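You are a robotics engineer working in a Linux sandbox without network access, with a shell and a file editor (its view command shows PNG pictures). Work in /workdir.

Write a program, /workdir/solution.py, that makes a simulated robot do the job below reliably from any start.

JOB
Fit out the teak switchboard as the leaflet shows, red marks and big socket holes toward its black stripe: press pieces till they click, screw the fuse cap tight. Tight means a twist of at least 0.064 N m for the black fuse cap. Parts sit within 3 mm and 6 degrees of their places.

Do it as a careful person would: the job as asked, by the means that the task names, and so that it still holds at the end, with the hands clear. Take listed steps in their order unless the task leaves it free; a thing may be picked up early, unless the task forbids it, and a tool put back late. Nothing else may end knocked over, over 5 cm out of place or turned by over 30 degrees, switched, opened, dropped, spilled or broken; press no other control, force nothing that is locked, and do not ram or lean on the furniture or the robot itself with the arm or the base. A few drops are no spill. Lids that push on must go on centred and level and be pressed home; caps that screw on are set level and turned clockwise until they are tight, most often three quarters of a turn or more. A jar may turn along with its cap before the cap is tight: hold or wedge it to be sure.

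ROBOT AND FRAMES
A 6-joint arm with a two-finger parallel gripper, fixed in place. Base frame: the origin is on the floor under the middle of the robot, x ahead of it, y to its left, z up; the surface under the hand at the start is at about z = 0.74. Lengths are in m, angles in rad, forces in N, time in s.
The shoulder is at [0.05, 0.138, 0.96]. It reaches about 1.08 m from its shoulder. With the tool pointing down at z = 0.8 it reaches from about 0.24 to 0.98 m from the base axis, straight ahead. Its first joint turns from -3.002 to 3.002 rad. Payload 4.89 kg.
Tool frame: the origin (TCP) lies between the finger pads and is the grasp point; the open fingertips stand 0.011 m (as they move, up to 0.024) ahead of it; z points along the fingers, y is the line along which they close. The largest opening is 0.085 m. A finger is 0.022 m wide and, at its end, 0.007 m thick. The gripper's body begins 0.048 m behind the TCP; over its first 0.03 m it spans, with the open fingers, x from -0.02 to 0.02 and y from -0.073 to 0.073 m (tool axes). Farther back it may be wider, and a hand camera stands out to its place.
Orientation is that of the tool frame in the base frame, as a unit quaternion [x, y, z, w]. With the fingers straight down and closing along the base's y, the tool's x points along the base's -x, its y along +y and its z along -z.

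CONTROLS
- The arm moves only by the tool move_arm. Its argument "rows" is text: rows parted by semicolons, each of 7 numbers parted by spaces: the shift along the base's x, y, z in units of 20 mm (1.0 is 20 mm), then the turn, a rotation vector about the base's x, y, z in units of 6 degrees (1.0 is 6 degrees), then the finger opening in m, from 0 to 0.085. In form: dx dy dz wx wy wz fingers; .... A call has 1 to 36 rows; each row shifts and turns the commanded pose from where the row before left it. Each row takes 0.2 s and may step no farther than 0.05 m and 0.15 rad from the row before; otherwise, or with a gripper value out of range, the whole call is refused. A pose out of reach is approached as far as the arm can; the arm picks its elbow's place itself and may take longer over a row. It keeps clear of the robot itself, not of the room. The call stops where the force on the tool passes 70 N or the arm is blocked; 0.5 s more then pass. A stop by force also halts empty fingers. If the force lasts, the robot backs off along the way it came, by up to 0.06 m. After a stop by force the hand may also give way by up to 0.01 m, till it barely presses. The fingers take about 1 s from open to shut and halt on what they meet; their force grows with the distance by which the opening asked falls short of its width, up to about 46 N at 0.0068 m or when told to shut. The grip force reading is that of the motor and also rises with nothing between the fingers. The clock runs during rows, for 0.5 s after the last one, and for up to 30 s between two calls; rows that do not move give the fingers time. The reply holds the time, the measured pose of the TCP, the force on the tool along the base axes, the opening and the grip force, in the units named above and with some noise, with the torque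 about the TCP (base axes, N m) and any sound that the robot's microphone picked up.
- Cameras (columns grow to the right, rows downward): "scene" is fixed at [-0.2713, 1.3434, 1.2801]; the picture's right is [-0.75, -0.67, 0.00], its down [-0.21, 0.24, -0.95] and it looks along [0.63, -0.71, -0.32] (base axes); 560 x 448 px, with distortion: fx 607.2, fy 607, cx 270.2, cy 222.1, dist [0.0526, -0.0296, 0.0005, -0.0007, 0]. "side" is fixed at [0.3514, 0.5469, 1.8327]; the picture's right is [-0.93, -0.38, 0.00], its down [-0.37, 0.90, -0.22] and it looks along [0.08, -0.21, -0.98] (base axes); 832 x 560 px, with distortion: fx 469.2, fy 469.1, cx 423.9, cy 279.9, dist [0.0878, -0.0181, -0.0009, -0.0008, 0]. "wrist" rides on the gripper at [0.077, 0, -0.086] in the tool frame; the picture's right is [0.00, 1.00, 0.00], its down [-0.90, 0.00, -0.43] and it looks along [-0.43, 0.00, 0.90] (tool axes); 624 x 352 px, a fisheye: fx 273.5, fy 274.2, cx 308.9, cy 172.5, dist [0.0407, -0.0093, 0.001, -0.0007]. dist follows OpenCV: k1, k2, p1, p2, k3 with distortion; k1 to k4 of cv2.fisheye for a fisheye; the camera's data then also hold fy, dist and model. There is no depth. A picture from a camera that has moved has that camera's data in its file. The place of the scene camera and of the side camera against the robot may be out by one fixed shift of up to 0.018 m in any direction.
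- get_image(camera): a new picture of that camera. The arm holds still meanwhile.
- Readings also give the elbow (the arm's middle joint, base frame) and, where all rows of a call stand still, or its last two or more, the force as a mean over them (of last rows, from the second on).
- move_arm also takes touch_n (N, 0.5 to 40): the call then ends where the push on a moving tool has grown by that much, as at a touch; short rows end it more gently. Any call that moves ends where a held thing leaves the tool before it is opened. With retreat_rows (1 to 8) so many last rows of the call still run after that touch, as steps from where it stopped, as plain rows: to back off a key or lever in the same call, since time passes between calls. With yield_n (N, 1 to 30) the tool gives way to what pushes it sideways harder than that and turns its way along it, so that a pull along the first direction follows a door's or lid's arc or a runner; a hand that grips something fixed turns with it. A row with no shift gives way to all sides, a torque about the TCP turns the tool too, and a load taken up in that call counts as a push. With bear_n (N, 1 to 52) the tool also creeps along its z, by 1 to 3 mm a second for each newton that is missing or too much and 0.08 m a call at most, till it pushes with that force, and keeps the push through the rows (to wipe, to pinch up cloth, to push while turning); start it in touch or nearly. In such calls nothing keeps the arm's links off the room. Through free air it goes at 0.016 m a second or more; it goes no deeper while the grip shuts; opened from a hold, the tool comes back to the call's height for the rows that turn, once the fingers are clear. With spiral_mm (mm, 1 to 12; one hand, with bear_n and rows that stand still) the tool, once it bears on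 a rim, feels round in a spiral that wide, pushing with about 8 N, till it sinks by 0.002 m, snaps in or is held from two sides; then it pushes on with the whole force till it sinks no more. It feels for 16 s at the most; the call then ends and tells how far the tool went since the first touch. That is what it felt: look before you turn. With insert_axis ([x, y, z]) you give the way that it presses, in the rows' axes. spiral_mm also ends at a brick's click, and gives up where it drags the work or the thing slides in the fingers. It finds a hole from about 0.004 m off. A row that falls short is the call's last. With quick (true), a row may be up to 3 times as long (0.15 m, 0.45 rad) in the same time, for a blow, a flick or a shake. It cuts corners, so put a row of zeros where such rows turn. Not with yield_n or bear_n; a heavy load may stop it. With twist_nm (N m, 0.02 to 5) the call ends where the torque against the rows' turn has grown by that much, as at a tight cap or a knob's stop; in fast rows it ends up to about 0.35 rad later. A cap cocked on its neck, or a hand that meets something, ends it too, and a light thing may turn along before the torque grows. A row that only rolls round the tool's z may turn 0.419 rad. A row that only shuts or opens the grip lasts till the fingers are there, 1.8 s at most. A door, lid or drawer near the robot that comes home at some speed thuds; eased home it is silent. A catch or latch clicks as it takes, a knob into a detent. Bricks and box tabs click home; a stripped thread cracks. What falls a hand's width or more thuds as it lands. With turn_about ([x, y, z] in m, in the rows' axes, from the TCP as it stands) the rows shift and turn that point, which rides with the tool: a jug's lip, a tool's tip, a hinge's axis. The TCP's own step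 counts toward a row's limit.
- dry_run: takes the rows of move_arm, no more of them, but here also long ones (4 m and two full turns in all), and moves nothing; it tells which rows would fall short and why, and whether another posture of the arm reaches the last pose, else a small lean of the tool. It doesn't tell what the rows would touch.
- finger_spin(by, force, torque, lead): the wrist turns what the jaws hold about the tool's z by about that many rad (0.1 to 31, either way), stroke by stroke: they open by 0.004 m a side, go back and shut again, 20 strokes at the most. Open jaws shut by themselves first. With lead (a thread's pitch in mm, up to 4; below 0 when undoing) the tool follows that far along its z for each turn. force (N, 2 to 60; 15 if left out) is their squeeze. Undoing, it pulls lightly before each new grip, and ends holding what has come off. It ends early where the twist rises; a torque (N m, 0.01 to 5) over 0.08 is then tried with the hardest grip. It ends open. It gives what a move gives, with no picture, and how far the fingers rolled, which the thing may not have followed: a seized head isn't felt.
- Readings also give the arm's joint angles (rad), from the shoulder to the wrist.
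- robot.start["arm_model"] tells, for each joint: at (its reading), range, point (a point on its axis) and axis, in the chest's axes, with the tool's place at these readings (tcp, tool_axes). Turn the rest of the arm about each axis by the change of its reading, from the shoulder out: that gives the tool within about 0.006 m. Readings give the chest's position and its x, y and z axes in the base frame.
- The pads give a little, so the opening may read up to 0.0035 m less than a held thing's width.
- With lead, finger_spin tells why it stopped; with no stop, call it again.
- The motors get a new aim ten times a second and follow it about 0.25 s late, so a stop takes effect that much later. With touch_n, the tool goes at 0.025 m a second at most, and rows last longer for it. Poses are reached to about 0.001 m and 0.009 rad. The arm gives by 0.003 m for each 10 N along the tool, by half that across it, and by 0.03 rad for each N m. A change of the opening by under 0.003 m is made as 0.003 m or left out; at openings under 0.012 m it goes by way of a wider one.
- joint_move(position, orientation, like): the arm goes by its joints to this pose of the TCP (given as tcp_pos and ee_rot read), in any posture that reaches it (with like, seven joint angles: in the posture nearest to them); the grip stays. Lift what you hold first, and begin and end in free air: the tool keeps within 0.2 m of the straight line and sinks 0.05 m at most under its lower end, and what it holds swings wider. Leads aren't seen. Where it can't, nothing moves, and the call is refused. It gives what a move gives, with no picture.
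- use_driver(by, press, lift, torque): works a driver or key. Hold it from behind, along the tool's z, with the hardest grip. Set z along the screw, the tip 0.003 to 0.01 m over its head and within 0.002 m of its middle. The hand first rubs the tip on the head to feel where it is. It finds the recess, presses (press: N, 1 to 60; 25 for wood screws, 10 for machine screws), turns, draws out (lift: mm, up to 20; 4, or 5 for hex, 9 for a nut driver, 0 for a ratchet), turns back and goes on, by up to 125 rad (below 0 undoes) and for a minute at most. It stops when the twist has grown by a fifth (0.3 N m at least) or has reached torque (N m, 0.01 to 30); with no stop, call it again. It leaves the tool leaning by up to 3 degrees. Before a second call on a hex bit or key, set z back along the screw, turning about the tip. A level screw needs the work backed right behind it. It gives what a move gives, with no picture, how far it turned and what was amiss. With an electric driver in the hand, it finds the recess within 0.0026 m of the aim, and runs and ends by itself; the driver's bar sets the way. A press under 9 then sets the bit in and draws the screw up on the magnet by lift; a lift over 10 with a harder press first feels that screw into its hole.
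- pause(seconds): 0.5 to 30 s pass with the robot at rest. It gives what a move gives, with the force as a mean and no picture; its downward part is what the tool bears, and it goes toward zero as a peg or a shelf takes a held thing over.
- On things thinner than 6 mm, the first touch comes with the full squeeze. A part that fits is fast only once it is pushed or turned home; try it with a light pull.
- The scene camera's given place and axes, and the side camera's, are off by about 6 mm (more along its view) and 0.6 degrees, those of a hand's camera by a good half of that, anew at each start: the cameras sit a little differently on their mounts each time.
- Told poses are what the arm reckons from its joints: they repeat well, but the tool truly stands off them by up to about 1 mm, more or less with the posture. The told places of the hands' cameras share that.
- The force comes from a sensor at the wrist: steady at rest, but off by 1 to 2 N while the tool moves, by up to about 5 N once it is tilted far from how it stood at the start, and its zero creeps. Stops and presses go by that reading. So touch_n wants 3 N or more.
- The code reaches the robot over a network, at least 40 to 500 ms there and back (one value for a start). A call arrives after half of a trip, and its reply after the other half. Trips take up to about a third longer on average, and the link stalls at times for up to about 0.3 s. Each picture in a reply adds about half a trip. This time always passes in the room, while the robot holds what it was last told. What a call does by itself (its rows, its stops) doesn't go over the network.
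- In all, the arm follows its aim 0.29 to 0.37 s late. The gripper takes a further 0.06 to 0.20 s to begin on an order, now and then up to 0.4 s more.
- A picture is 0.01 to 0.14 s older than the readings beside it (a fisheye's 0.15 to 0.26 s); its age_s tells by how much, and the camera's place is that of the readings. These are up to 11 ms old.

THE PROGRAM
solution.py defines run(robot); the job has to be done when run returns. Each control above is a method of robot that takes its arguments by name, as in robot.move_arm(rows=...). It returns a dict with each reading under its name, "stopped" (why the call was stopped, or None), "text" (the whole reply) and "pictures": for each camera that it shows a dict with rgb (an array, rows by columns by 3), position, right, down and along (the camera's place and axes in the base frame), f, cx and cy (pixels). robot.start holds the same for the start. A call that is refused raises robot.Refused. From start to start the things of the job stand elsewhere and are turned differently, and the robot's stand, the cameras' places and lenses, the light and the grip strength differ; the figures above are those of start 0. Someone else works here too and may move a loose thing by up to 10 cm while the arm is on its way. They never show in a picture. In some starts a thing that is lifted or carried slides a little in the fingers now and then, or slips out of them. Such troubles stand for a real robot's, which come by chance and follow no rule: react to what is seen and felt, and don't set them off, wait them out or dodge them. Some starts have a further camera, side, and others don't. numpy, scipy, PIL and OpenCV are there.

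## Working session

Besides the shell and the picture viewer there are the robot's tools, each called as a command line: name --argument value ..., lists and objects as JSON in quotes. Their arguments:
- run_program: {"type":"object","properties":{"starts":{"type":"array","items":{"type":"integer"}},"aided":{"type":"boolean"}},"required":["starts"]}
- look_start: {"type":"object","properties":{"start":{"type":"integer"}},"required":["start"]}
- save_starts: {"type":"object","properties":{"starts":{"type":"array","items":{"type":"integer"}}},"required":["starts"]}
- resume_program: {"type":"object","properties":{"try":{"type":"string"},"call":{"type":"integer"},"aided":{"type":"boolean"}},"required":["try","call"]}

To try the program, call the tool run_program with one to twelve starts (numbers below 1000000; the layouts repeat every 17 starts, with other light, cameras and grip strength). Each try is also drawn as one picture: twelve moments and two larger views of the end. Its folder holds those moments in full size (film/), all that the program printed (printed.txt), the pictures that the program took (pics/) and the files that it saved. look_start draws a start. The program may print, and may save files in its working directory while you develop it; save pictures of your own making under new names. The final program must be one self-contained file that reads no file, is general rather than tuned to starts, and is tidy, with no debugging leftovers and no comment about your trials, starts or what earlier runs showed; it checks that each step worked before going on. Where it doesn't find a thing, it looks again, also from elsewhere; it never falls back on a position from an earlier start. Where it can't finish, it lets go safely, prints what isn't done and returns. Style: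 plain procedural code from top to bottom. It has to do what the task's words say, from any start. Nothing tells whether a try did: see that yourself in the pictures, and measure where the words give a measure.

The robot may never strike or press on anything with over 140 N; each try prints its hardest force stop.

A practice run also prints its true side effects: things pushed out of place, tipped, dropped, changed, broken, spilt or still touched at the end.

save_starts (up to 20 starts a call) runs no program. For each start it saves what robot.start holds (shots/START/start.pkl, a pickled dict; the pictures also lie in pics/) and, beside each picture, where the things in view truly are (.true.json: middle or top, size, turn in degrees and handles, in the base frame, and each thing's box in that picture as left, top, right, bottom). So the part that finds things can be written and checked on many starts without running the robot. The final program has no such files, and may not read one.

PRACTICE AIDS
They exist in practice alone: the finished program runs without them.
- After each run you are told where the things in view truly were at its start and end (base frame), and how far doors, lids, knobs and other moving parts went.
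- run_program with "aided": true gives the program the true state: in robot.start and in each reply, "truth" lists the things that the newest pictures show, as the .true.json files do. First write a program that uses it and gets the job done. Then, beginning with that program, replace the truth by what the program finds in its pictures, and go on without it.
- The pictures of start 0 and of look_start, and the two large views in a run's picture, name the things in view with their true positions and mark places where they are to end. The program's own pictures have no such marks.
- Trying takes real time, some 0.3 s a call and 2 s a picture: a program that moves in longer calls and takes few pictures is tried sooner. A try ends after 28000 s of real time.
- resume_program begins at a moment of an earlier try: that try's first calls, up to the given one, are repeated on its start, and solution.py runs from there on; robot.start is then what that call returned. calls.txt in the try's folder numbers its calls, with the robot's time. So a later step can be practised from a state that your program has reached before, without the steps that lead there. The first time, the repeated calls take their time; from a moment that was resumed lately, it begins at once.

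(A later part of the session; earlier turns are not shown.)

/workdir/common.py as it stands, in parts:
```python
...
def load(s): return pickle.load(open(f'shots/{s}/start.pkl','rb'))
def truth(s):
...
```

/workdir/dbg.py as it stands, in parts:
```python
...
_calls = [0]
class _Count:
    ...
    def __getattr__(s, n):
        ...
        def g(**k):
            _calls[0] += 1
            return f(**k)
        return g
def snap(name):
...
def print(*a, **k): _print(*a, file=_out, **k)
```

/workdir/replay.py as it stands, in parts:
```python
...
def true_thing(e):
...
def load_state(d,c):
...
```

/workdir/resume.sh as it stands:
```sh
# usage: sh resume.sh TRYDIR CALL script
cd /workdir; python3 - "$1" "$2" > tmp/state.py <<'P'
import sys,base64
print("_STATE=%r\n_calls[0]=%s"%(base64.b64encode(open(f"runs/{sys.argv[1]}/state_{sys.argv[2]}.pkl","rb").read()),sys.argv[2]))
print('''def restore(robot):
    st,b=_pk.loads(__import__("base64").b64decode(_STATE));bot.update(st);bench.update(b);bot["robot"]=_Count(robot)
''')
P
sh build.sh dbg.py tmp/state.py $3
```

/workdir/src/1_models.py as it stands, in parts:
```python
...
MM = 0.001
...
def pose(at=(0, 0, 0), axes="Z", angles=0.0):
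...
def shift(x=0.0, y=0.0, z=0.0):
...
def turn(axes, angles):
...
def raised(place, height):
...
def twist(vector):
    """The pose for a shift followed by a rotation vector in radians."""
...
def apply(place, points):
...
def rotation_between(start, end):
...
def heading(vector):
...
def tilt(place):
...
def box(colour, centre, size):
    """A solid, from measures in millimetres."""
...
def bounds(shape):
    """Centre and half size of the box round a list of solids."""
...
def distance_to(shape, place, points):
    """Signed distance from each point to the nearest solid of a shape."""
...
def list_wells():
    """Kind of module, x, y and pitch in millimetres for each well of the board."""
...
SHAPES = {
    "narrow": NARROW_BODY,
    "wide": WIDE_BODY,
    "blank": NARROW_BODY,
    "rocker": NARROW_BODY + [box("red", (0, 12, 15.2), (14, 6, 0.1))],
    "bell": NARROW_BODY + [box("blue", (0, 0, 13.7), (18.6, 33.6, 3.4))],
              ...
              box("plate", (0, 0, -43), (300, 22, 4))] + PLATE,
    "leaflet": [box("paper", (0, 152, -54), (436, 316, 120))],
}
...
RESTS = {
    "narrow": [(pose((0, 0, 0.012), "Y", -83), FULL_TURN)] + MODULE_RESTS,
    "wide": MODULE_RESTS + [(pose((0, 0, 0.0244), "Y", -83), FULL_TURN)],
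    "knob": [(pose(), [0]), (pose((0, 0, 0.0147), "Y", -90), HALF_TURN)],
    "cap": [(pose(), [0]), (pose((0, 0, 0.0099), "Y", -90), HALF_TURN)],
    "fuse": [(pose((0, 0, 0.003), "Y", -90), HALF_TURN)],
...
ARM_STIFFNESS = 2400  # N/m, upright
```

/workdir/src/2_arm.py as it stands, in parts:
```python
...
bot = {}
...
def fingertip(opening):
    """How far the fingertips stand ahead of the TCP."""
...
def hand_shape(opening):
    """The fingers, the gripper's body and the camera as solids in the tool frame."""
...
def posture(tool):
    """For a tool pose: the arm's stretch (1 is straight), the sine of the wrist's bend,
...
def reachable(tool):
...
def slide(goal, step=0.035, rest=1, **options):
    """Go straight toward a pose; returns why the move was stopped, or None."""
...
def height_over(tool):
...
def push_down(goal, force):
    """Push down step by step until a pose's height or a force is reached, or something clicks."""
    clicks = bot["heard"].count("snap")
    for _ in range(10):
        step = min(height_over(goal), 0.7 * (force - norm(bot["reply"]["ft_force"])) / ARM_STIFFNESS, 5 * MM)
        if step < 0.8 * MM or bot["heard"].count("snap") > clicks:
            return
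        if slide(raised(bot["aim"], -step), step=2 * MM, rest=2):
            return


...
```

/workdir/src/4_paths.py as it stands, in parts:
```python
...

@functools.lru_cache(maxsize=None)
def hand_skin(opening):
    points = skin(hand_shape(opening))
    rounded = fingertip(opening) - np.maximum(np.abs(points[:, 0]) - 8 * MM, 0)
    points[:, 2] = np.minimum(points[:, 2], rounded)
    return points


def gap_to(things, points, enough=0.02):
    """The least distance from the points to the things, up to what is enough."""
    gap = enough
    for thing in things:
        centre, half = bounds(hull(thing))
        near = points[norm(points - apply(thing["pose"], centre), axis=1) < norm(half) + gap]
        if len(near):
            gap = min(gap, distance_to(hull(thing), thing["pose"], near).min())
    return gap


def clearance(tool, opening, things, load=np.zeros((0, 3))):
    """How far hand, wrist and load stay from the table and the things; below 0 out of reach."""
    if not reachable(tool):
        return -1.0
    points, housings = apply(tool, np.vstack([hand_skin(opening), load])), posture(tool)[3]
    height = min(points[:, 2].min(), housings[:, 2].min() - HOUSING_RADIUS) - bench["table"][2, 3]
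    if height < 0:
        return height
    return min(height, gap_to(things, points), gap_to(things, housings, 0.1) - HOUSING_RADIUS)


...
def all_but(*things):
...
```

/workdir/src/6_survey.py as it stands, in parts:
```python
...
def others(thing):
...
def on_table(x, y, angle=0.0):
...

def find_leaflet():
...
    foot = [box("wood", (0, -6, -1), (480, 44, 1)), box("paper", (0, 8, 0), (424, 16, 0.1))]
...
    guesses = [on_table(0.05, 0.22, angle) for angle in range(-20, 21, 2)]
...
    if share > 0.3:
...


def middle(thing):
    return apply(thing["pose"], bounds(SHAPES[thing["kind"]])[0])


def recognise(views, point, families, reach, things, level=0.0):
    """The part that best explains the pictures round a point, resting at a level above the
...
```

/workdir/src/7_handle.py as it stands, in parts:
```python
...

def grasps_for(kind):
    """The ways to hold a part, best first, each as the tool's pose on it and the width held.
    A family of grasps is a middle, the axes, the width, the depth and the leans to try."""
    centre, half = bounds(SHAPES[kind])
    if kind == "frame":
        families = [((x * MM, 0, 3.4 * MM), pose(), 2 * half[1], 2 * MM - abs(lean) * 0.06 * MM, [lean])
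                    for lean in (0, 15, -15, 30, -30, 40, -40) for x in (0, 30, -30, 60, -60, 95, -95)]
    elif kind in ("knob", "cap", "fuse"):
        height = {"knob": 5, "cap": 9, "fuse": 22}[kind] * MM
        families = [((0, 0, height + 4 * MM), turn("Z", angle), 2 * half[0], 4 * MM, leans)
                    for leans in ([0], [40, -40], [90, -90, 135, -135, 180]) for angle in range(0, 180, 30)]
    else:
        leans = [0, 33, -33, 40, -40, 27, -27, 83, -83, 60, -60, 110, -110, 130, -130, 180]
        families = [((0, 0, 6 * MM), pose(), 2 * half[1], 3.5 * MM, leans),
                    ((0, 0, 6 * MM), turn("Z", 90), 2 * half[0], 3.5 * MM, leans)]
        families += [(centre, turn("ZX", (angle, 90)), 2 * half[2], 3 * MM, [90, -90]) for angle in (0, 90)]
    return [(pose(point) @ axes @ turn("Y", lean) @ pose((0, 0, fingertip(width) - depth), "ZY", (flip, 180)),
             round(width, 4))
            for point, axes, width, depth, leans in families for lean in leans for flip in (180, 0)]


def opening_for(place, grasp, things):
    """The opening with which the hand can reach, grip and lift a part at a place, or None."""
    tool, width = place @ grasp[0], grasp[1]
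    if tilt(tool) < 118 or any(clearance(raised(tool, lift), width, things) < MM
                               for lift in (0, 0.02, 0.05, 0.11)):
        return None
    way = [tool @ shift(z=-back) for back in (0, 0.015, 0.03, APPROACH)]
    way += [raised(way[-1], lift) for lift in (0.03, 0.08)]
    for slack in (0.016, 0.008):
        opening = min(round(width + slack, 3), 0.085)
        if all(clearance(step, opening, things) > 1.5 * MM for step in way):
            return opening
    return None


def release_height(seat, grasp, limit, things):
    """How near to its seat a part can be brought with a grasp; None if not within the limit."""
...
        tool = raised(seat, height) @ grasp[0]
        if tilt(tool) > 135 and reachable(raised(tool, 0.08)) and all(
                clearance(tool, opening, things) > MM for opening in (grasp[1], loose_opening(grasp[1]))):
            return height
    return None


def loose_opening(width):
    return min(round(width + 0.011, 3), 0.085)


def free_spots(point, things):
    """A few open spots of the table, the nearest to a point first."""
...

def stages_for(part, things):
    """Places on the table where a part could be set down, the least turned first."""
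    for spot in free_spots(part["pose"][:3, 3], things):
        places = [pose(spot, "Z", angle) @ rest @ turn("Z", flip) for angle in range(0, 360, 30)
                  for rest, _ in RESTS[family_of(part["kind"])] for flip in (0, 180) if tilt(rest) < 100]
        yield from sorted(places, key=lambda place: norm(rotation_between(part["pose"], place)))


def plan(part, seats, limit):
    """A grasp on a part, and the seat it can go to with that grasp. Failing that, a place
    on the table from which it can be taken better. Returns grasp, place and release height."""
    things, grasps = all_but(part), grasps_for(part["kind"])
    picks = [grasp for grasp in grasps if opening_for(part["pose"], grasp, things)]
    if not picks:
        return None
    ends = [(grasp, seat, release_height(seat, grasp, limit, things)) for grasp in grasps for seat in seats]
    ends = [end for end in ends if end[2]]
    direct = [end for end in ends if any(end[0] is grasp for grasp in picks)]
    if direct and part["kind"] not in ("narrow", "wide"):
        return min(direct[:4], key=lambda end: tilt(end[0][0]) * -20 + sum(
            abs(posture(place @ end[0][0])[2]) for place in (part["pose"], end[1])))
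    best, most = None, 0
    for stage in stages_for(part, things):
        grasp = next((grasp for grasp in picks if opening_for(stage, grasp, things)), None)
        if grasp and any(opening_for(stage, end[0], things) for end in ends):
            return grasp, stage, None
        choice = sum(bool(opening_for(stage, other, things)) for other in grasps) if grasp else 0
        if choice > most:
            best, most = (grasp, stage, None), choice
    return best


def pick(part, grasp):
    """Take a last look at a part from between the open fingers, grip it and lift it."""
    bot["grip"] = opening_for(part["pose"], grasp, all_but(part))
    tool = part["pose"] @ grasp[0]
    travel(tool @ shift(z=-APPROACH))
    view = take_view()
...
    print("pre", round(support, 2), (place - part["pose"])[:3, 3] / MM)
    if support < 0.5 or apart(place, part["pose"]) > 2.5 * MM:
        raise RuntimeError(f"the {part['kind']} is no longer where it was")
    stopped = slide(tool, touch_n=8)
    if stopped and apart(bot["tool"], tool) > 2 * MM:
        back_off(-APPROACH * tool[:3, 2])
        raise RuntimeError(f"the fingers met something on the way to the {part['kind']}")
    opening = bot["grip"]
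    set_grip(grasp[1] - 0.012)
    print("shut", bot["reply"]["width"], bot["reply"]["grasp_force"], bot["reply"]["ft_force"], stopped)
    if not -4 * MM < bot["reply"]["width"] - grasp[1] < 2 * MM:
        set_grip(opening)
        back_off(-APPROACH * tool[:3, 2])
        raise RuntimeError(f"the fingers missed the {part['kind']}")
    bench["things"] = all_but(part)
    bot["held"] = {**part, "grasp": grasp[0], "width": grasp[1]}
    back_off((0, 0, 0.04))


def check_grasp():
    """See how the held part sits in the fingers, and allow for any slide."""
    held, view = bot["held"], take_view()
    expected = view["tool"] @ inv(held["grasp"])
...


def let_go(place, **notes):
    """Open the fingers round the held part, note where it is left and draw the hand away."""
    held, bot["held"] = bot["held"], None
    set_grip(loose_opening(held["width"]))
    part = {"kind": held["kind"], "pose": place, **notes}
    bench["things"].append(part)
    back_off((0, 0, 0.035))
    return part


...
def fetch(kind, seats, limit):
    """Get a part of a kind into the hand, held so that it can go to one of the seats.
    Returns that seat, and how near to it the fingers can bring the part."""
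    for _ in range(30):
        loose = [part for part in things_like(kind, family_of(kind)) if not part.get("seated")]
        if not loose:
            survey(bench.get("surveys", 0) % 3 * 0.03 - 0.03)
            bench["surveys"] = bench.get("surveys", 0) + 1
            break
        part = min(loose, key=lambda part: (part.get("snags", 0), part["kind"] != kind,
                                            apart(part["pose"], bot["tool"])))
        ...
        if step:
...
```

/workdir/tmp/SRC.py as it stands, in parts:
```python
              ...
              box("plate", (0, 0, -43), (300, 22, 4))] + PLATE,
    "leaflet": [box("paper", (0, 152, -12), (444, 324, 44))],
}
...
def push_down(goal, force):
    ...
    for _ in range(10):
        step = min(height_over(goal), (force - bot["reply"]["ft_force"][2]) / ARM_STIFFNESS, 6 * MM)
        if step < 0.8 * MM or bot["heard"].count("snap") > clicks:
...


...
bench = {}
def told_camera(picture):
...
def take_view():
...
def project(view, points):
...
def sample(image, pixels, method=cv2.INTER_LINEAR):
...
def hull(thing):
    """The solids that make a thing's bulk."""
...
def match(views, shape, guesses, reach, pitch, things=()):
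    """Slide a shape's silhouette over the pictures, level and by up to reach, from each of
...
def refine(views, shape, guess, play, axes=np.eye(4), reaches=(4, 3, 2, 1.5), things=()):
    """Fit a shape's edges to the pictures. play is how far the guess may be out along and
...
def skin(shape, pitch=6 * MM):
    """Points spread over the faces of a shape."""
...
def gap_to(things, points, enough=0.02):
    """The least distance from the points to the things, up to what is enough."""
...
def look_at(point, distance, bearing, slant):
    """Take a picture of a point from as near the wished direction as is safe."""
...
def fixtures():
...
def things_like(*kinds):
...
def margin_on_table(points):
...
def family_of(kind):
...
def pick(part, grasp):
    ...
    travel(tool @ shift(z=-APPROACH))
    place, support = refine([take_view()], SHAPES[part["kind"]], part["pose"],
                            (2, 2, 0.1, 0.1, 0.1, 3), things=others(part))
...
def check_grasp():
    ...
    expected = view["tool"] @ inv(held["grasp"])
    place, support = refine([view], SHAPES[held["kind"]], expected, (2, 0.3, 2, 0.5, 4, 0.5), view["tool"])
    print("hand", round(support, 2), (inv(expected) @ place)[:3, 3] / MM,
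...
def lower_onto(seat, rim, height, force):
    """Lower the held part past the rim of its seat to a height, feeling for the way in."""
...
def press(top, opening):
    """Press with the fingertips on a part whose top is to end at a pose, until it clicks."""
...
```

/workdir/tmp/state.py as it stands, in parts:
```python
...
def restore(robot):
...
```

View /workdir/tmp/a.png

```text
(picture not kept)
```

```bash
cd /workdir; 
python3 - <<'E'
s=open('src/2_arm.py').read()
s=s.replace('(force - bot["reply"]["ft_force"][2]) / ARM_STIFFNESS, 6 * MM)','0.7 * (force - norm(bot["reply"]["ft_force"])) / ARM_STIFFNESS, 5 * MM)')
open('src/2_arm.py','w').write(s)
s=open('src/1_models.py').read()
s=s.replace('box("paper", (0, 152, -12), (444, 324, 44))','box("paper", (0, 152, -54), (436, 316, 120))')
open('src/1_models.py','w').write(s)
s=open('src/6_survey.py').read()
a=s.index('def find_leaflet(');b=s.index('def middle(')
s=s[:a]+'''def find_leaflet():
    """Find the leaflet that leans behind the board, so as to keep clear of it."""
    foot = [box("wood", (0, -6, -1), (480, 44, 1)), box("paper", (0, 8, 0), (424, 16, 0.1))]
    sheet = [box("paper", (0, 152, 0), (424, 304, 0.1))]
    guesses = [on_table(0.05, 0.22, angle) for angle in range(-20, 21, 2)]
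    views = [look_at(apply(bench["table"], (x, 0.25, 0.05)), 0.4, heading(bench["table"][:3, 1]), 35)
             for x in (0.2, 0.03, -0.14)]
    _, share, place = match(views, foot, guesses, 0.2, 3 * MM, fixtures())
    if share > 0.3:
        place = refine(views, sheet, place @ turn("X", 59), (10, 10, 1, 2, 0.1, 2), place, (8, 6, 4, 3, 2))[0]
        bench["things"].append({"kind": "leaflet", "pose": place})


'''+s[b:]
open('src/6_survey.py','w').write(s)
s=open('src/7_handle.py').read()
a=s.index('    place, support = refine([take_view()]');b=s.index('    print("pre"')
s=s[:a]+'''    view = take_view()
    place, support = refine([view], SHAPES[part["kind"]], part["pose"], (2, 2, 0.02, 0.02, 0.02, 3),
                            view["tool"] @ bot["mount"], things=others(part))
'''+s[b:]
a=s.index('    place, support = refine([view], SHAPES[held');b=s.index('def let_go(')
s=s[:a]+'''    shape, camera = SHAPES[held["kind"]], view["tool"] @ bot["mount"]
    place, support = refine([view], shape, expected, (0.5, 2, 0.02, 0.02, 0.02, 0.02), camera)
    change = inv(view["tool"]) @ place @ held["grasp"]
    change[1, 3] = 0
    print("hand", round(support, 2), (inv(expected) @ place)[:3, 3] / MM)
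    if support > 0.55:
        held["grasp"] = held["grasp"] @ inv(change)


'''+s[b:]
open('src/7_handle.py','w').write(s)
E
cat > e4.py <<'E'
def run(robot):
    restore(robot);B=bench['board']
    for y in (.043,-.043):
        seat=B@shift(0,y);bot['heard']=''
        seat,h=fetch('frame',[seat,seat@turn('Z',180)],.009)
        print(bot['held']['grasp'][:3,3]*1e3,tilt(bot['held']['pose']))
        lower_onto(seat,.012,h,12);take_view()
        p=let_go(seat,seated=True)
        for x in (0,.08,-.08):
            press(seat@shift(x,0,.0068),.058)
            if 'snap' in bot['heard']: break
        snap('frame')
    seat=B@shift(.025,-.043,.012);bot['heard']=''
    seat,h=fetch('knob',[seat@turn('Z',a) for a in range(0,360,45)],.009)
    lower_onto(seat,.0104,.004,15);p=let_go(seat,seated=True);press(seat@shift(z=.0167),.014)
    look_at(B[:3,3],.22,heading(B[:3,1]),30)
    snap('knob')
    blk=things_like('block')[0];c=middle(blk)+(0,0,.015)
    V=[look_at(c,.16,heading(c),40),look_at(c,.16,heading(c)+80,40)]
    P,s=refine(V,SHAPES['fuse'],blk['pose'],(2,2,.1,3,3,.1),things=[blk]);print('fuse',s,(inv(blk['pose'])@P)[:3,3]*1e3,tilt(P))
    f={'kind':'fuse','pose':P};bench['things'].append(f)
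    seat=B@shift(-.0625,.043,0)
    g,seat,h=plan(f,[seat@turn('Z',a) for a in range(0,360,45)],.009);pick(f,g);snap('fuseheld')
    lower_onto(seat,.0188,.002,6);take_view()
    tool=seat@bot['held']['grasp'];slide(raised(tool,-.002),step=.001,touch_n=4);print('bottom',height_over(tool),bot['reply']['stopped'],bot['heard'].split())
    let_go(seat,seated=True)
    look_at(seat[:3,3]+(0,0,.02),.15,heading(B[:3,1]),50)
    snap('fuse')
E
sh resume.sh 013_start3 802 e4.py
```

```text
unused: ['connect', 'find_board', 'calibrate', 'feel_board', 'find_leaflet', 'fit_module', 'recover'] 1310 lines
```

resume_program --try "013_start3" --call 802

```text
start 3: the program crashed; ended at 1765 s after 289 calls; force stops 1, the hardest at 70 N; side effects: none; picture: runs/014_start3/film.png
truly, at the start (base frame, m): cartridge fuse middle [0.52, 0.58, 0.756], turned -90.0 degrees; socket module middle [0.721, -0.213, 0.756], turned 36.0 degrees; socket module middle [0.616, -0.017, 0.756], turned 150.0 degrees; rocker switch module middle [0.816, 0.059, 0.752], turned 7.0 degrees; rocker switch module middle [0.783, -0.007, 0.752], turned -104.0 degrees; rocker switch module middle [0.448, 0.308, 0.752], turned 24.0 degrees; rocker switch module middle [0.474, 0.143, 0.752], turned -171.0 degrees; rocker switch module middle [0.482, -0.081, 0.752], turned -130.0 degrees; rocker switch module middle [0.697, -0.084, 0.752], turned -7.0 degrees; fan regulator middle [0.523, -0.196, 0.761], turned -119.0 degrees; blue bell push middle [0.593, 0.13, 0.752], turned 149.0 degrees; blank module middle [0.629, -0.139, 0.752], turned 57.0 degrees; red pilot lamp middle [0.81, 0.24, 0.752], turned -82.0 degrees; fuse holder middle [0.671, 0.112, 0.752], turned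 -27.0 degrees; beige cover frame middle [0.787, 0.619, 0.752], turned -93.0 degrees; beige cover frame middle [0.652, 0.626, 0.757], turned -92.0 degrees
truly, at the end (base frame, m): cartridge fuse middle [0.52, 0.58, 0.756], turned -90.0 degrees; socket module middle [0.693, 0.235, 0.781], turned -90.0 degrees; socket module middle [0.693, 0.31, 0.781], turned -90.0 degrees; rocker switch module middle [0.693, 0.348, 0.783], turned -90.0 degrees; rocker switch module middle [0.607, 0.373, 0.783], turned -90.0 degrees; rocker switch module middle [0.607, 0.323, 0.783], turned -90.0 degrees; rocker switch module middle [0.693, 0.273, 0.783], turned -90.0 degrees; rocker switch module middle [0.607, 0.398, 0.783], turned -90.0 degrees; rocker switch module middle [0.607, 0.348, 0.783], turned -90.0 degrees; fan regulator middle [0.607, 0.285, 0.787], turned 90.0 degrees; blue bell push middle [0.607, 0.248, 0.783], turned -90.0 degrees; blank module middle [0.607, 0.223, 0.781], turned 90.0 degrees; red pilot lamp middle [0.693, 0.398, 0.783], turned -90.0 degrees; fuse holder middle [0.693, 0.373, 0.785], turned 90.0 degrees; beige cover frame middle [0.787, 0.619, 0.752], turned -93.0 degrees; beige cover frame middle [0.694, 0.311, 0.788], turned -90.0 degrees
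Traceback (most recent call last):
  File "solution.py", line 1287, in run
    seat,h=fetch('frame',[seat,seat@turn('Z',180)],.009)
           ~~~~~^^^^^^^^^^^^^^^^^^^^^^^^^^^^^^^^^^^^^^^^
  File "solution.py", line 1174, in fetch
    raise RuntimeError(f"no {kind} is to be had")
RuntimeError: no frame is to be had
```

```bash
cd /workdir; d=$(ls -d runs/* | tail -1); cat $d/log.txt | cut -c1-150
```

```text
seen ('frame', 0.83)
plan 0 0.0816 0.002
pre 0.78 [-0.35  0.24  0.1 ]
shut 0.0821 56.6 [-1.2, -0.7, 3.4] None
[ 0.    0.   13.54] 0.1397504674928334
hand 0.78 [-1.61  0.17 -0.77]
down [-0.02 -0.52  2.31] [-0.7, -0.4, 0.7]
push [-0.02 -0.52  2.31] [-0.7, -0.4, 0.7]
touch [ 0.09 -0.01  0.15] []
press [ 1.89 -0.01  0.25] [-1.5, -0.5, 7.5] []
touch [0.74 0.29 0.75] []
press [ 2.44  0.19 -2.05] [-8.8, -4.5, 54.9] []
touch [0.64 0.19 0.25] []
press [ 1.24 -0.11 -0.25] [-2.0, -1.1, 12.1] []
== frame call 851 t 1452.9
seen ('frame', 0.88)
seen ('frame', 0.89)
seen ('frame', 0.88)
seen ('frame', 0.87)
seen ('frame', 0.86)
seen ('frame', 0.87)
seen ('frame', 0.88)
seen ('frame', 0.86)
seen ('frame', 0.87)
seen ('frame', 0.89)
seen ('frame', 0.87)
seen ('frame', 0.87)
seen ('frame', 0.87)
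seen ('frame', 0.87)
seen ('frame', 0.88)
seen ('frame', 0.87)
seen ('frame', 0.87)
seen ('frame', 0.86)
seen ('frame', 0.88)
seen ('frame', 0.87)
seen ('frame', 0.88)
seen ('frame', 0.88)
seen ('frame', 0.88)
seen ('frame', 0.85)
seen ('frame', 0.88)
seen ('frame', 0.85)
seen ('frame', 0.87)
seen ('frame', 0.87)
seen ('frame', 0.88)
seen ('frame', 0.86)
```

```bash
cd /workdir; ls tmp/*.png runs/002_start0/*.png runs/003_start0/*.png| tr '\n' ' '; ls runs/002_start0/pics runs/003_start0/pics | tr '\n' ' '; sed -n '825,851p' runs/014_start3/calls.txt | tr '\n' ';'
```

```text
runs/002_start0/film.png runs/003_start0/film.png tmp/a.png tmp/b.png tmp/o0.png tmp/o1.png runs/002_start0/pics: 000_scene.json 000_scene.png 000_side.json 000_side.png 000_wrist.json 000_wrist.png 002_wrist.json 002_wrist.png 004_wrist.json 004_wrist.png 007_wrist.json 007_wrist.png 009_wrist.json 009_wrist.png 012_wrist.json 012_wrist.png 014_wrist.json 014_wrist.png 017_wrist.json 017_wrist.png 019_wrist.json 019_wrist.png 022_wrist.json 022_wrist.png 024_wrist.json 024_wrist.png 026_wrist.json 026_wrist.png 029_wrist.json 029_wrist.png 034_wrist.json 034_wrist.png 039_wrist.json 039_wrist.png 044_wrist.json 044_wrist.png 049_wrist.json 049_wrist.png 054_wrist.json 054_wrist.png 059_wrist.json 059_wrist.png 064_wrist.json 064_wrist.png 069_wrist.json 069_wrist.png 074_wrist.json 074_wrist.png 079_wrist.json 079_wrist.png  runs/003_start0/pics: 000_scene.json 000_scene.png 000_side.json 000_side.png 000_wrist.json 000_wrist.png 031_wrist.json 031_wrist.png 034_wrist.json 034_wrist.png 036_wrist.json 036_wrist.png 038_wrist.json 038_wrist.png 041_wrist.json 041_wrist.png 044_wrist.json 044_wrist.png 046_wrist.json 046_wrist.png 049_wrist.json 049_wrist.png 051_wrist.json 051_wrist.png 054_wrist.json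 054_wrist.png 056_wrist.json 056_wrist.png 063_wrist.json 063_wrist.png 071_wrist.json 071_wrist.png 080_wrist.json 080_wrist.png 111_wrist.json 111_wrist.png 116_wrist.json 116_wrist.png 121_wrist.json 121_wrist.png 126_wrist.json 126_wrist.png 130_wrist.json 130_wrist.png 135_wrist.json 135_wrist.png 139_wrist.json 139_wrist.png 144_wrist.json 144_wrist.png 148_wrist.json 148_wrist.png 153_wrist.json 153_wrist.png 157_wrist.json 157_wrist.png 162_wrist.json 162_wrist.png 166_wrist.json 166_wrist.png 171_wrist.json 171_wrist.png 175_wrist.json 175_wrist.png 180_wrist.json 180_wrist.png 184_scene.json 184_scene.png 186_scene.json 186_scene.png 188_scene.json 188_scene.png 825 1407.8 s move_arm;826 1410.0 s move_arm;827 1411.7 s move_arm;828 1414.0 s move_arm;829 1415.7 s move_arm;830 1417.9 s move_arm;831 1419.3 s move_arm;832 1420.4 s move_arm;833 1421.9 s move_arm;834 1424.1 s move_arm;835 1425.7 s move_arm;836 1427.4 s move_arm;837 1429.1 s move_arm;838 1430.6 s move_arm;839 1432.7 s move_arm;840 1434.4 s move_arm;841 1435.9 s move_arm;842 1437.2 s move_arm;843 1438.5 s move_arm;844 1440.4 s move_arm;845 1442.5 s move_arm;846 1444.2 s move_arm;847 1446.5 s move_arm;848 1448.2 s move_arm;849 1450.1 s move_arm;850 1451.8 s move_arm;851 1452.9 s move_arm;
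```

```bash
cd /workdir; cat > t2.py <<'E'
from replay import *
Lf=pose((.6,.41,.74),'Z',-90)@pose((.023,.161,0),'X',59)
bot['mount']=twist(np.array([2.3,1.1,-2.85,-4.3,.3,-4.9])*1e-3)
V=[]
for f in glob.glob('runs/00[23]_start0/pics/*wrist.json'):
    j=json.load(open(f));V.append({'lens':j,'tool':told_camera(j),'f':f[:-4]+'png'})
rows=[]
for r in range(3):
    row=[]
    for c in range(4):
        x,y=np.meshgrid(np.linspace(-.212+c*.106,-.106+c*.106,330),np.linspace(.304-r*.1013,.2027-r*.1013,315));P=apply(Lf,np.stack([x,y,0*x],-1))
        def q(v):
            u=project(v,P[::314,::329].reshape(-1,3));ok=(u[:,0]>20).all()&(u[:,0]<600).all()&(u[:,1]>0).all()&(u[:,1]<270).all()
            return ok*cv2.contourArea(np.float32(u[[0,1,3,2]]))
        v=max(V,key=q);row.append(sample(cv2.imread(v['f']),project(v,P),cv2.INTER_CUBIC))
    rows.append(np.hstack(row))
cv2.imwrite('tmp/leaflet.png',np.vstack(rows))
E
python3 t2.py
```

```text
(no output)
```

View /workdir/tmp/leaflet.png

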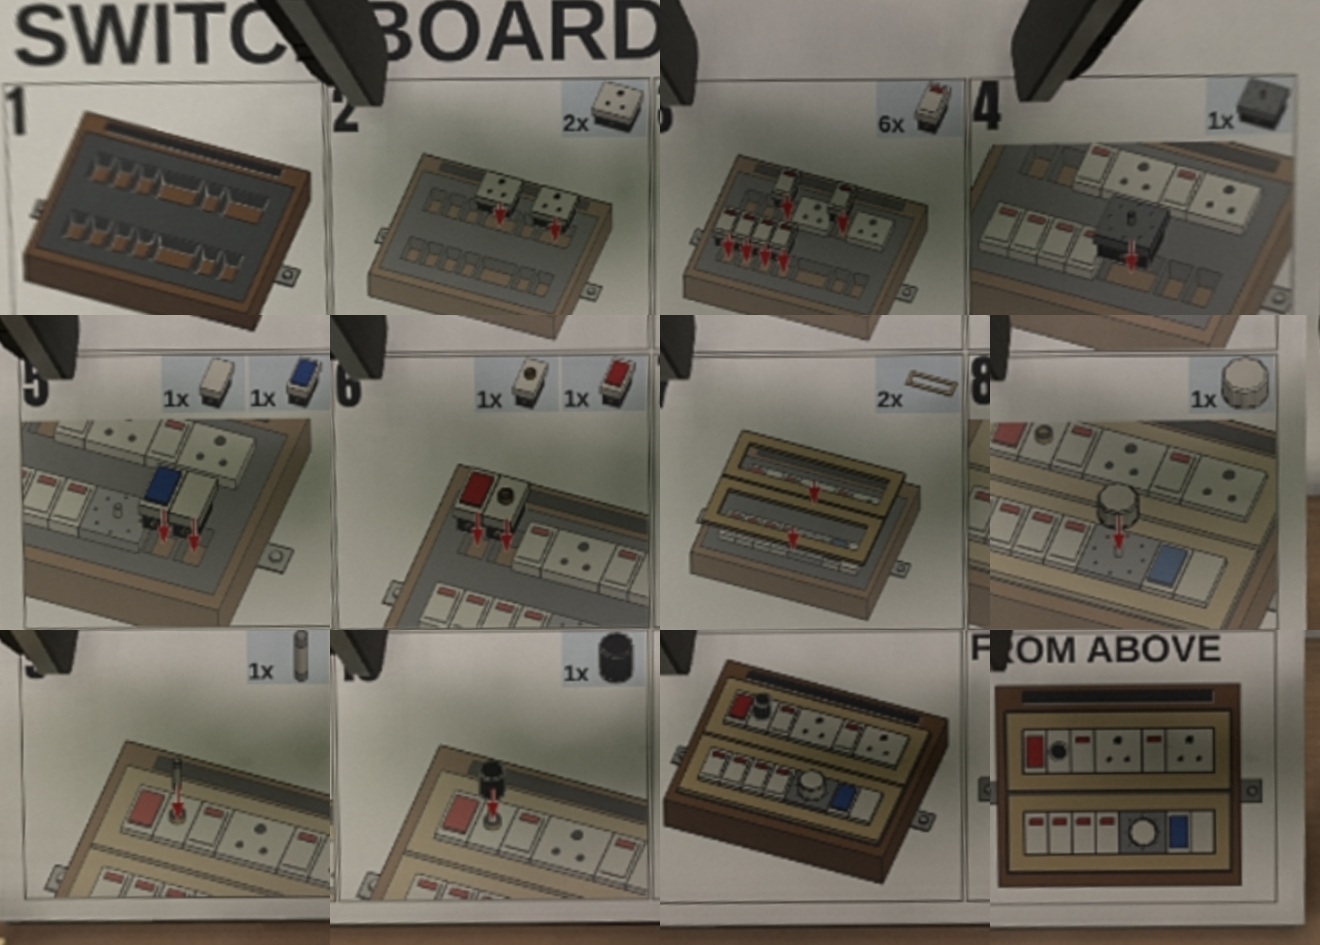

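```bash
cd /workdir
cat >> replay.py <<'E'
def ideal(s):
    load_state('013_start0',51);T=truth(s);f=[e for e in T if 'cartridge' in e['name']][0]
    tb=pose((*f['centre'][:2],.74),'Z',f['yaw'])@shift(.27,.13);bench['table']=tb;bench['board']=raised(tb,.045)
    bench['edges']=ConvexHull(apply(tb,[(-.5,-.22,0),(.68,-.22,0),(.68,.34,0),(-.5,.34,0)])[:,:2]).equations
    th=[{'kind':'board','pose':bench['board']}]
    for e in T:
        t=true_thing(e)
        if t['kind']=='frame': t['pose']=pose(e['centre'],'ZX',(e['yaw'],-e['tilt']))@shift(z=-.0031)
        elif t['kind']!='fuse': t['pose'][2,3]=.74+(.012 if e['tilt'] else .02)
        th.append(t)
    bench['things']=th
E
cat > t2.py <<'E'
from replay import *
for s in range(17):
    ideal(s);o=[]
    for f in things_like('frame'):
        r=[]
        for lean in (0,10,20,30,40):
            ok=[abs(x) for x in range(-100,101,10) for l in (lean,-lean) for fl in (0,180) if all(reachable(raised(f['pose']@pose((x*MM,0,.002),'Y',l)@pose((0,0,.012),'ZY',(fl,180)),h)) for h in (0,.11))]
            r.append(min(ok) if ok else '-')
        o.append((round(tilt(f['pose'])),r))
    print(s,o)
E
python3 t2.py
```

```text
0 [(0, [80, 30, 0, 0, 0]), (0, [0, 0, 0, 0, 0])]
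1 [(0, ['-', '-', '-', '-', 70]), (0, [40, 0, 0, 0, 0])]
2 [(0, ['-', '-', 100, 60, 20]), (0, [50, 0, 0, 0, 0])]
3 [(12, ['-', '-', 50, 0, 0]), (0, [0, 0, 0, 0, 0])]
4 [(0, [0, 0, 0, 0, 0]), (0, [0, 0, 0, 0, 0])]
5 [(0, [40, 0, 0, 0, 0]), (0, [0, 0, 0, 0, 0])]
6 [(10, ['-', '-', '-', '-', 90]), (0, [80, 30, 0, 0, 0])]
7 [(0, [0, 0, 0, 0, 0]), (0, [0, 0, 0, 0, 0])]
8 [(12, ['-', '-', '-', '-', 60]), (0, [0, 0, 0, 0, 0])]
9 [(0, ['-', 90, 50, 10, 0]), (0, [80, 30, 0, 0, 0])]
10 [(0, ['-', '-', 80, 30, 0]), (0, [10, 0, 0, 0, 0])]
11 [(0, [100, 60, 10, 0, 0]), (12, [0, 0, 0, 0, 0])]
12 [(0, ['-', 100, 50, 10, 0]), (0, [10, 0, 0, 0, 0])]
13 [(0, ['-', '-', '-', '-', '-']), (0, [60, 10, 0, 0, 0])]
14 [(0, [40, 0, 0, 0, 0]), (0, [0, 0, 0, 0, 0])]
15 [(0, ['-', '-', 90, 40, 0]), (0, [40, 0, 0, 0, 0])]
16 [(0, [90, 40, 0, 0, 0]), (9, [20, 0, 0, 0, 0])]
```

```bash
cd /workdir; 
python3 - <<'E'
s=open('src/7_handle.py').read()
a=s.index('def grasps_for(');b=s.index('def opening_for(')
s=s[:a]+'''def grasps_at(point, axes, width, depth, leans):
    """Grasps that close along the y of the axes and lean about it, the fingertips so deep past
    a point (all in millimetres). Each is the tool's pose on the part and the width held."""
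    back = fingertip(width * MM) - depth * MM
    return [(pose(np.multiply(point, MM)) @ axes @ turn("Y", lean) @ pose((0, 0, back), "ZY", (flip, 180)),
             round(width * MM, 4)) for lean in leans for flip in (180, 0)]


def frame_grasps(place):
    """Grasps across a frame and, to shift it, by those of its rails that lie highest."""
    grasps = []
    across = itertools.product((0, 10, -10, 20, -20, 30, -30), (0, 30, -30, 60, -60), (1.4, 3))
    for lean, x, tip in sorted(across, key=lambda option: abs(option[0]) + abs(option[1]) / 3 + 20 * option[2]):
        grasps += grasps_at((x, 0, tip + 0.15 * abs(lean)), pose(), 81.8, 0, [lean])
    rails = [(x, side * 32.15, 0) for x in (0, 45, -45, 80, -80) for side in (-1, 1)]
    rails += [(side * 108.85, 0, 90) for side in (-1, 1)]
    heights = [place[2, :2] @ (x, y) for x, y, _ in rails]
    for lean in (0, 25, -25, 40, -40, 52, -52):
        for (x, y, angle), height in zip(rails, heights):
            if height > max(heights) - 4:
                grasps += grasps_at((x, y, 1.4 + 0.14 * abs(lean)), turn("Z", angle), 17, 0, [lean])
    return grasps


def grasps_for(part):
    """The ways to hold a part, best first."""
    kind = part["kind"]
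    centre, half = (values / MM for values in bounds(SHAPES[kind]))
    if kind == "frame":
        return frame_grasps(part["pose"])
    if kind in ("knob", "cap", "fuse"):
        point = (0, 0, {"knob": 9, "cap": 13, "fuse": 27}[kind])
        return [grasp for leans in ([0], [40, -40], [90, -90, 135, -135, 180]) for angle in range(0, 180, 30)
                for grasp in grasps_at(point, turn("Z", angle), 2 * half[0], 4, leans)]
    leans = [0, 33, -33, 40, -40, 27, -27, 83, -83, 60, -60, 110, -110, 130, -130, 180]
    return (grasps_at((0, 0, 6), pose(), 2 * half[1], 3.5, leans)
            + grasps_at((0, 0, 6), turn("Z", 90), 2 * half[0], 3.5, leans)
            + grasps_at(centre, turn("X", 90), 2 * half[2], 3, range(0, 360, 30)))


'''+s[b:]
s=s.replace('grasps_for(part["kind"])','grasps_for(part)')
a=s.index('def stages_for(');b=s.index('def plan(')
s=s[:a]+'''def stages_for(part, things):
    """Places where a part could be set down, the nearest and least turned first."""
    if part["kind"] == "frame" and "rack" in bench:
        yield from (bench["rack"] @ turn("Z", flip) for flip in (0, 180))
    outside = skin(hull(part))
    for spot in free_spots(part["pose"][:3, 3], things):
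        places = [pose(spot, "Z", angle) @ rest @ turn("Z", flip) for angle in range(0, 360, 30)
                  for rest, _ in RESTS[family_of(part["kind"])] for flip in (0, 180)[:1 + (tilt(rest) > 45)]]
        for place in sorted(places, key=lambda place: norm(rotation_between(part["pose"], place))):
            points = apply(place, outside)
            x, _, z = apply(inv(bench["table"]), points).T
            if (z.min() < MM and x.min() > -0.2 and not 1 < tilt(place) < 45 and tilt(place) < 100
                    and margin_on_table(points).min() > 0.015 and gap_to(things, points) > 0.015):
                yield place


'''+s[b:]
s=s.replace('''            pick(part, grasp)
''','''            pick(part, grasp)
            if kind == "frame" and height and tilt(part["pose"]) < 2:
                bench["rack"] = part["pose"]
''').replace('''not part.get("seated")]
        if not loose''','''not part.get("seated")
                 and part.get("snags", 0) < 3]
        if not loose''')
open('src/7_handle.py','w').write(s)
s=open('dbg.py').read()
s=s.replace("            return f(**k)\n","""            r = f(**k)
            if n != 'get_image':
                extra = [l for l in r['text'].split('\\n') if not l.startswith(('time_s','tcp_pos','ee_rot','ft_force','mean force','torque','width','grasp_force','joint','elbow','chest'))]
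                if extra and 'as much as was asked' not in str(extra): print('   >', _calls[0], r['ft_force'], ' / '.join(extra)[:260])
            return r
""")
open('dbg.py','w').write(s)
E
cat > t2.py <<'E'
from replay import *
LF={0:(23,161),1:(38,229),10:(-67,213),13:(-40,221),3:(11,223),4:(-41,239),6:(-7,214),8:(110,178)}
for s in range(17):
    ideal(s);o=[];x,y=LF.get(s,(0,215));B=bench['board'];t0=time.time()
    bench['things']=things_like('board','frame')+[{'kind':'leaflet','pose':on_table(x*MM,y*MM)@turn('X',59)}]+[{'kind':k,'pose':B@shift(x*MM,y*MM)} for k,x,y,_ in list_wells()]
    for f,y in zip(sorted(things_like('frame'),key=lambda f:norm(f['pose'][:2,3])),(.043,-.043)):
        seat=B@shift(0,y)
        for i in range(3):
            r=plan(f,[seat,seat@turn('Z',180)],.009)
            if not r: o.append(None);break
            g,p,h=r;o.append(f"{g[0][:3,3]*1e3} l{180-tilt(g[0]):.0f} h{h and round(h*1e3)}")
            if h and tilt(f['pose'])<2: bench['rack']=f['pose']
            f['pose']=p
            if h: break
    print(s,round(time.time()-t0),' | '.join(map(str,o)))
E
python3 t2.py
```

```text
0 20 [ 0.   0.  13.5] l0 h2 | [32.1  0.  14.8] l10 h6
1 27 [ 2.1  0.  14.8] l10 h2 | [ 90.2 -32.1  26.7] l25 hNone | [ 2.1  0.  14.8] l10 h6
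2 16 [ 2.1  0.  14.8] l10 h2 | [66.   0.  16.3] l30 h5
3 15 [ 0.   0.  13.5] l0 h2 | [ 6.   0.  16.3] l30 h5
4 24 [ 0.   0.  13.5] l0 h2 | [ 0.   0.  13.5] l0 h7
5 21 [ 0.   0.  13.5] l0 h2 | [ 2.1  0.  14.8] l10 h6
6 23 [32.1  0.  14.8] l10 h2 | [ 60.4 -32.1  25.4] l40 hNone | [32.1  0.  14.8] l10 h6
7 25 [ 0.   0.  13.5] l0 h2 | [ 0.   0.  13.5] l0 h7
8 29 [ 0.   0.  13.5] l0 h2 | [ 15.4 -32.1  25.4] l40 hNone | [ 0.   0.  13.5] l0 h7
9 17 [32.1  0.  14.8] l10 h2 | [64.1  0.  15.7] l20 h6
10 18 [30.   0.  13.5] l0 h2 | [36.   0.  16.3] l30 h5
11 15 [ 4.1  0.  15.7] l20 h2 | [62.1  0.  14.8] l10 h6
12 18 [30.   0.  13.5] l0 h2 | [64.1  0.  15.7] l20 h6
13 21 [60.   0.  13.5] l0 h2 | [108.9 -10.2  26.7] l25 hNone | [60.   0.  13.5] l0 h7
14 16 [ 0.   0.  13.5] l0 h2 | [ 2.1  0.  14.8] l10 h6
15 14 [ 2.1  0.  14.8] l10 h2 | [66.   0.  16.3] l30 h5
16 13 [30.   0.  13.5] l0 h2 | [ 4.1  0.  15.7] l20 h6
```

```bash
cd /workdir; 
python3 - <<'E'
s=open('src/4_paths.py').read()
a=s.index('@functools.lru_cache');b=s.index('def clearance(')
s=s[:a]+'''@functools.lru_cache(maxsize=None)
def hand_skin(opening):
    return skin(hand_shape(opening))


@functools.lru_cache(maxsize=None)
def extent(kind):
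    return bounds(SHAPES[kind])


def gap_to(things, points, enough=0.02):
    """The least distance from the points to the things, up to what is enough."""
    gap, low, high = enough, points.min(0), points.max(0)
    for thing in things:
        centre, half = middle(thing), np.abs(thing["pose"][:3, :3]) @ extent(thing["kind"])[1] + max(gap, 0)
        if (centre + half > low).all() and (centre - half < high).all():
            near = points[points[:, 2] < centre[2] + half[2]]
            near = near[(np.abs(near - centre) < half).all(1)]
            if len(near):
                gap = min(gap, distance_to(hull(thing), thing["pose"], near).min())
    return gap


'''+s[b:]
s+='''

def middle(thing):
    return apply(thing["pose"], extent(thing["kind"])[0])
'''
open('src/4_paths.py','w').write(s)
s=open('src/6_survey.py').read()
s=s.replace('''def middle(thing):
    return apply(thing["pose"], bounds(SHAPES[thing["kind"]])[0])


''','')
open('src/6_survey.py','w').write(s)
s=open('src/7_handle.py').read()
s=s.replace('tip + 0.15 * abs(lean)','tip + 11 * abs(np.sin(np.radians(lean)))').replace('1.4 + 0.14 * abs(lean)','1.4 + 11 * abs(np.sin(np.radians(lean)))')
a=s.index('    things, grasps = all_but(part)');b=s.index('    best, most = None, 0')
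s=s[:a]+'''    things, grasps = all_but(part), grasps_for(part)
    picks = []
    for grasp in grasps:
        if opening_for(part["pose"], grasp, things):
            picks.append(grasp)
            end = seating(part, grasp, seats, limit)
            if end and part["kind"] not in ("narrow", "wide"):
                return grasp, *end
    ends = [grasp for grasp in grasps if picks and seating(part, grasp, seats, limit)]
'''+s[b:]
s=s.replace('any(opening_for(stage, end[0], things) for end in ends)','any(opening_for(stage, end, things) for end in ends)')
s=s.replace('''    for stage in stages_for(part, things):
        grasp = next''','''    for stage in stages_for(part, things) if picks else ():
        grasp = next''')
a=s.index('def release_height(');b=s.index('def loose_opening(')
s=s[:a]+'''def seating(part, grasp, seats, limit):
    """The seat to which a grasp can bring a part, and how near; None if not within the limit."""
    things, roll = all_but(part), posture(part["pose"] @ grasp[0])[2]
    for seat in sorted(seats, key=lambda seat: abs(posture(seat @ grasp[0])[2] - roll / 2)):
        if tilt(seat @ grasp[0]) > 135 and reachable(raised(seat @ grasp[0], 0.09)):
            for height in np.arange(2 * MM, limit + MM / 2, MM):
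                if all(clearance(raised(seat, height) @ grasp[0], opening, things) > MM
                       for opening in (grasp[1], loose_opening(grasp[1]))):
                    return seat, height
    return None


'''+s[b:]
s=s.replace('''    if tilt(tool) < 118 or any(clearance(raised(tool, lift), width, things) < MM
                               for lift in (0, 0.02, 0.05, 0.11)):
        return None
''','''    if tilt(tool) < 118 or (tool @ bot["mount"])[2, 3] < bench["table"][2, 3] + 0.045:
        return None
    if any(clearance(raised(tool, lift), width, things) < MM for lift in (0, 0.02, 0.05, 0.11)):
        return None
''')
open('src/7_handle.py','w').write(s)
E
python3 t2.py | cut -c1-130 | sed -n '2p;4p;7p;9p;12p;14p;17p';sh resume.sh 013_start3 802 e4.py
```

```text
1 3 [ 2.1  0.  15.2] l10 h2 | [ 90.2 -32.1  27.8] l25 hNone | [ 2.1  0.  15.2] l10 h7
3 0 [ 0.   0.  13.5] l0 h2 | [ 6.   0.  18.9] l30 h5
6 2 [32.1  0.  15.2] l10 h2 | [ 60.4 -32.1  26.9] l40 hNone | [32.1  0.  15.2] l10 h7
8 2 [ 0.   0.  13.5] l0 h2 | [ 15.4 -32.1  26.9] l40 hNone | [ 0.   0.  13.5] l0 h7
11 0 [30.   0.  15.1] l0 h2 | [62.1  0.  15.2] l10 h7
13 3 [60.   0.  13.5] l0 h2 | [108.9 -10.2  27.8] l25 hNone | [60.   0.  13.5] l0 h7
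16 0 [30.   0.  13.5] l0 h2 | [ 4.1  0.  16.5] l20 h7
unused: ['connect', 'find_board', 'calibrate', 'feel_board', 'find_leaflet', 'fit_module', 'recover'] 1350 lines
```

resume_program --try "013_start3" --call 802

```text
start 3: the program ran to its end; ended at 1645 s after 166 calls; force stops 0; side effects: none; picture: runs/015_start3/film.png
truly, at the start (base frame, m): cartridge fuse middle [0.52, 0.58, 0.756], turned -90.0 degrees; socket module middle [0.721, -0.213, 0.756], turned 36.0 degrees; socket module middle [0.616, -0.017, 0.756], turned 150.0 degrees; rocker switch module middle [0.816, 0.059, 0.752], turned 7.0 degrees; rocker switch module middle [0.783, -0.007, 0.752], turned -104.0 degrees; rocker switch module middle [0.448, 0.308, 0.752], turned 24.0 degrees; rocker switch module middle [0.474, 0.143, 0.752], turned -171.0 degrees; rocker switch module middle [0.482, -0.081, 0.752], turned -130.0 degrees; rocker switch module middle [0.697, -0.084, 0.752], turned -7.0 degrees; fan regulator middle [0.523, -0.196, 0.761], turned -119.0 degrees; blue bell push middle [0.593, 0.13, 0.752], turned 149.0 degrees; blank module middle [0.629, -0.139, 0.752], turned 57.0 degrees; red pilot lamp middle [0.81, 0.24, 0.752], turned -82.0 degrees; fuse holder middle [0.671, 0.112, 0.752], turned -27.0 degrees; beige cover frame middle [0.787, 0.619, 0.752], turned -93.0 degrees; beige cover frame middle [0.652, 0.626, 0.757], turned -92.0 degrees
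truly, at the end (base frame, m): cartridge fuse middle [0.693, 0.373, 0.801], turned -180.0 degrees; socket module middle [0.693, 0.235, 0.781], turned -90.0 degrees; socket module middle [0.693, 0.31, 0.781], turned -90.0 degrees; rocker switch module middle [0.693, 0.348, 0.783], turned -90.0 degrees; rocker switch module middle [0.607, 0.373, 0.783], turned -90.0 degrees; rocker switch module middle [0.607, 0.323, 0.783], turned -90.0 degrees; rocker switch module middle [0.693, 0.273, 0.783], turned -90.0 degrees; rocker switch module middle [0.607, 0.398, 0.783], turned -90.0 degrees; rocker switch module middle [0.607, 0.348, 0.783], turned -90.0 degrees; fan regulator middle [0.607, 0.285, 0.787], turned 90.0 degrees; blue bell push middle [0.607, 0.248, 0.783], turned -90.0 degrees; blank module middle [0.607, 0.223, 0.781], turned 90.0 degrees; red pilot lamp middle [0.693, 0.398, 0.783], turned -90.0 degrees; fuse holder middle [0.693, 0.373, 0.785], turned 90.0 degrees; beige cover frame middle [0.607, 0.31, 0.789], turned -90.0 degrees; beige cover frame middle [0.693, 0.311, 0.788], turned -90.0 degrees
```

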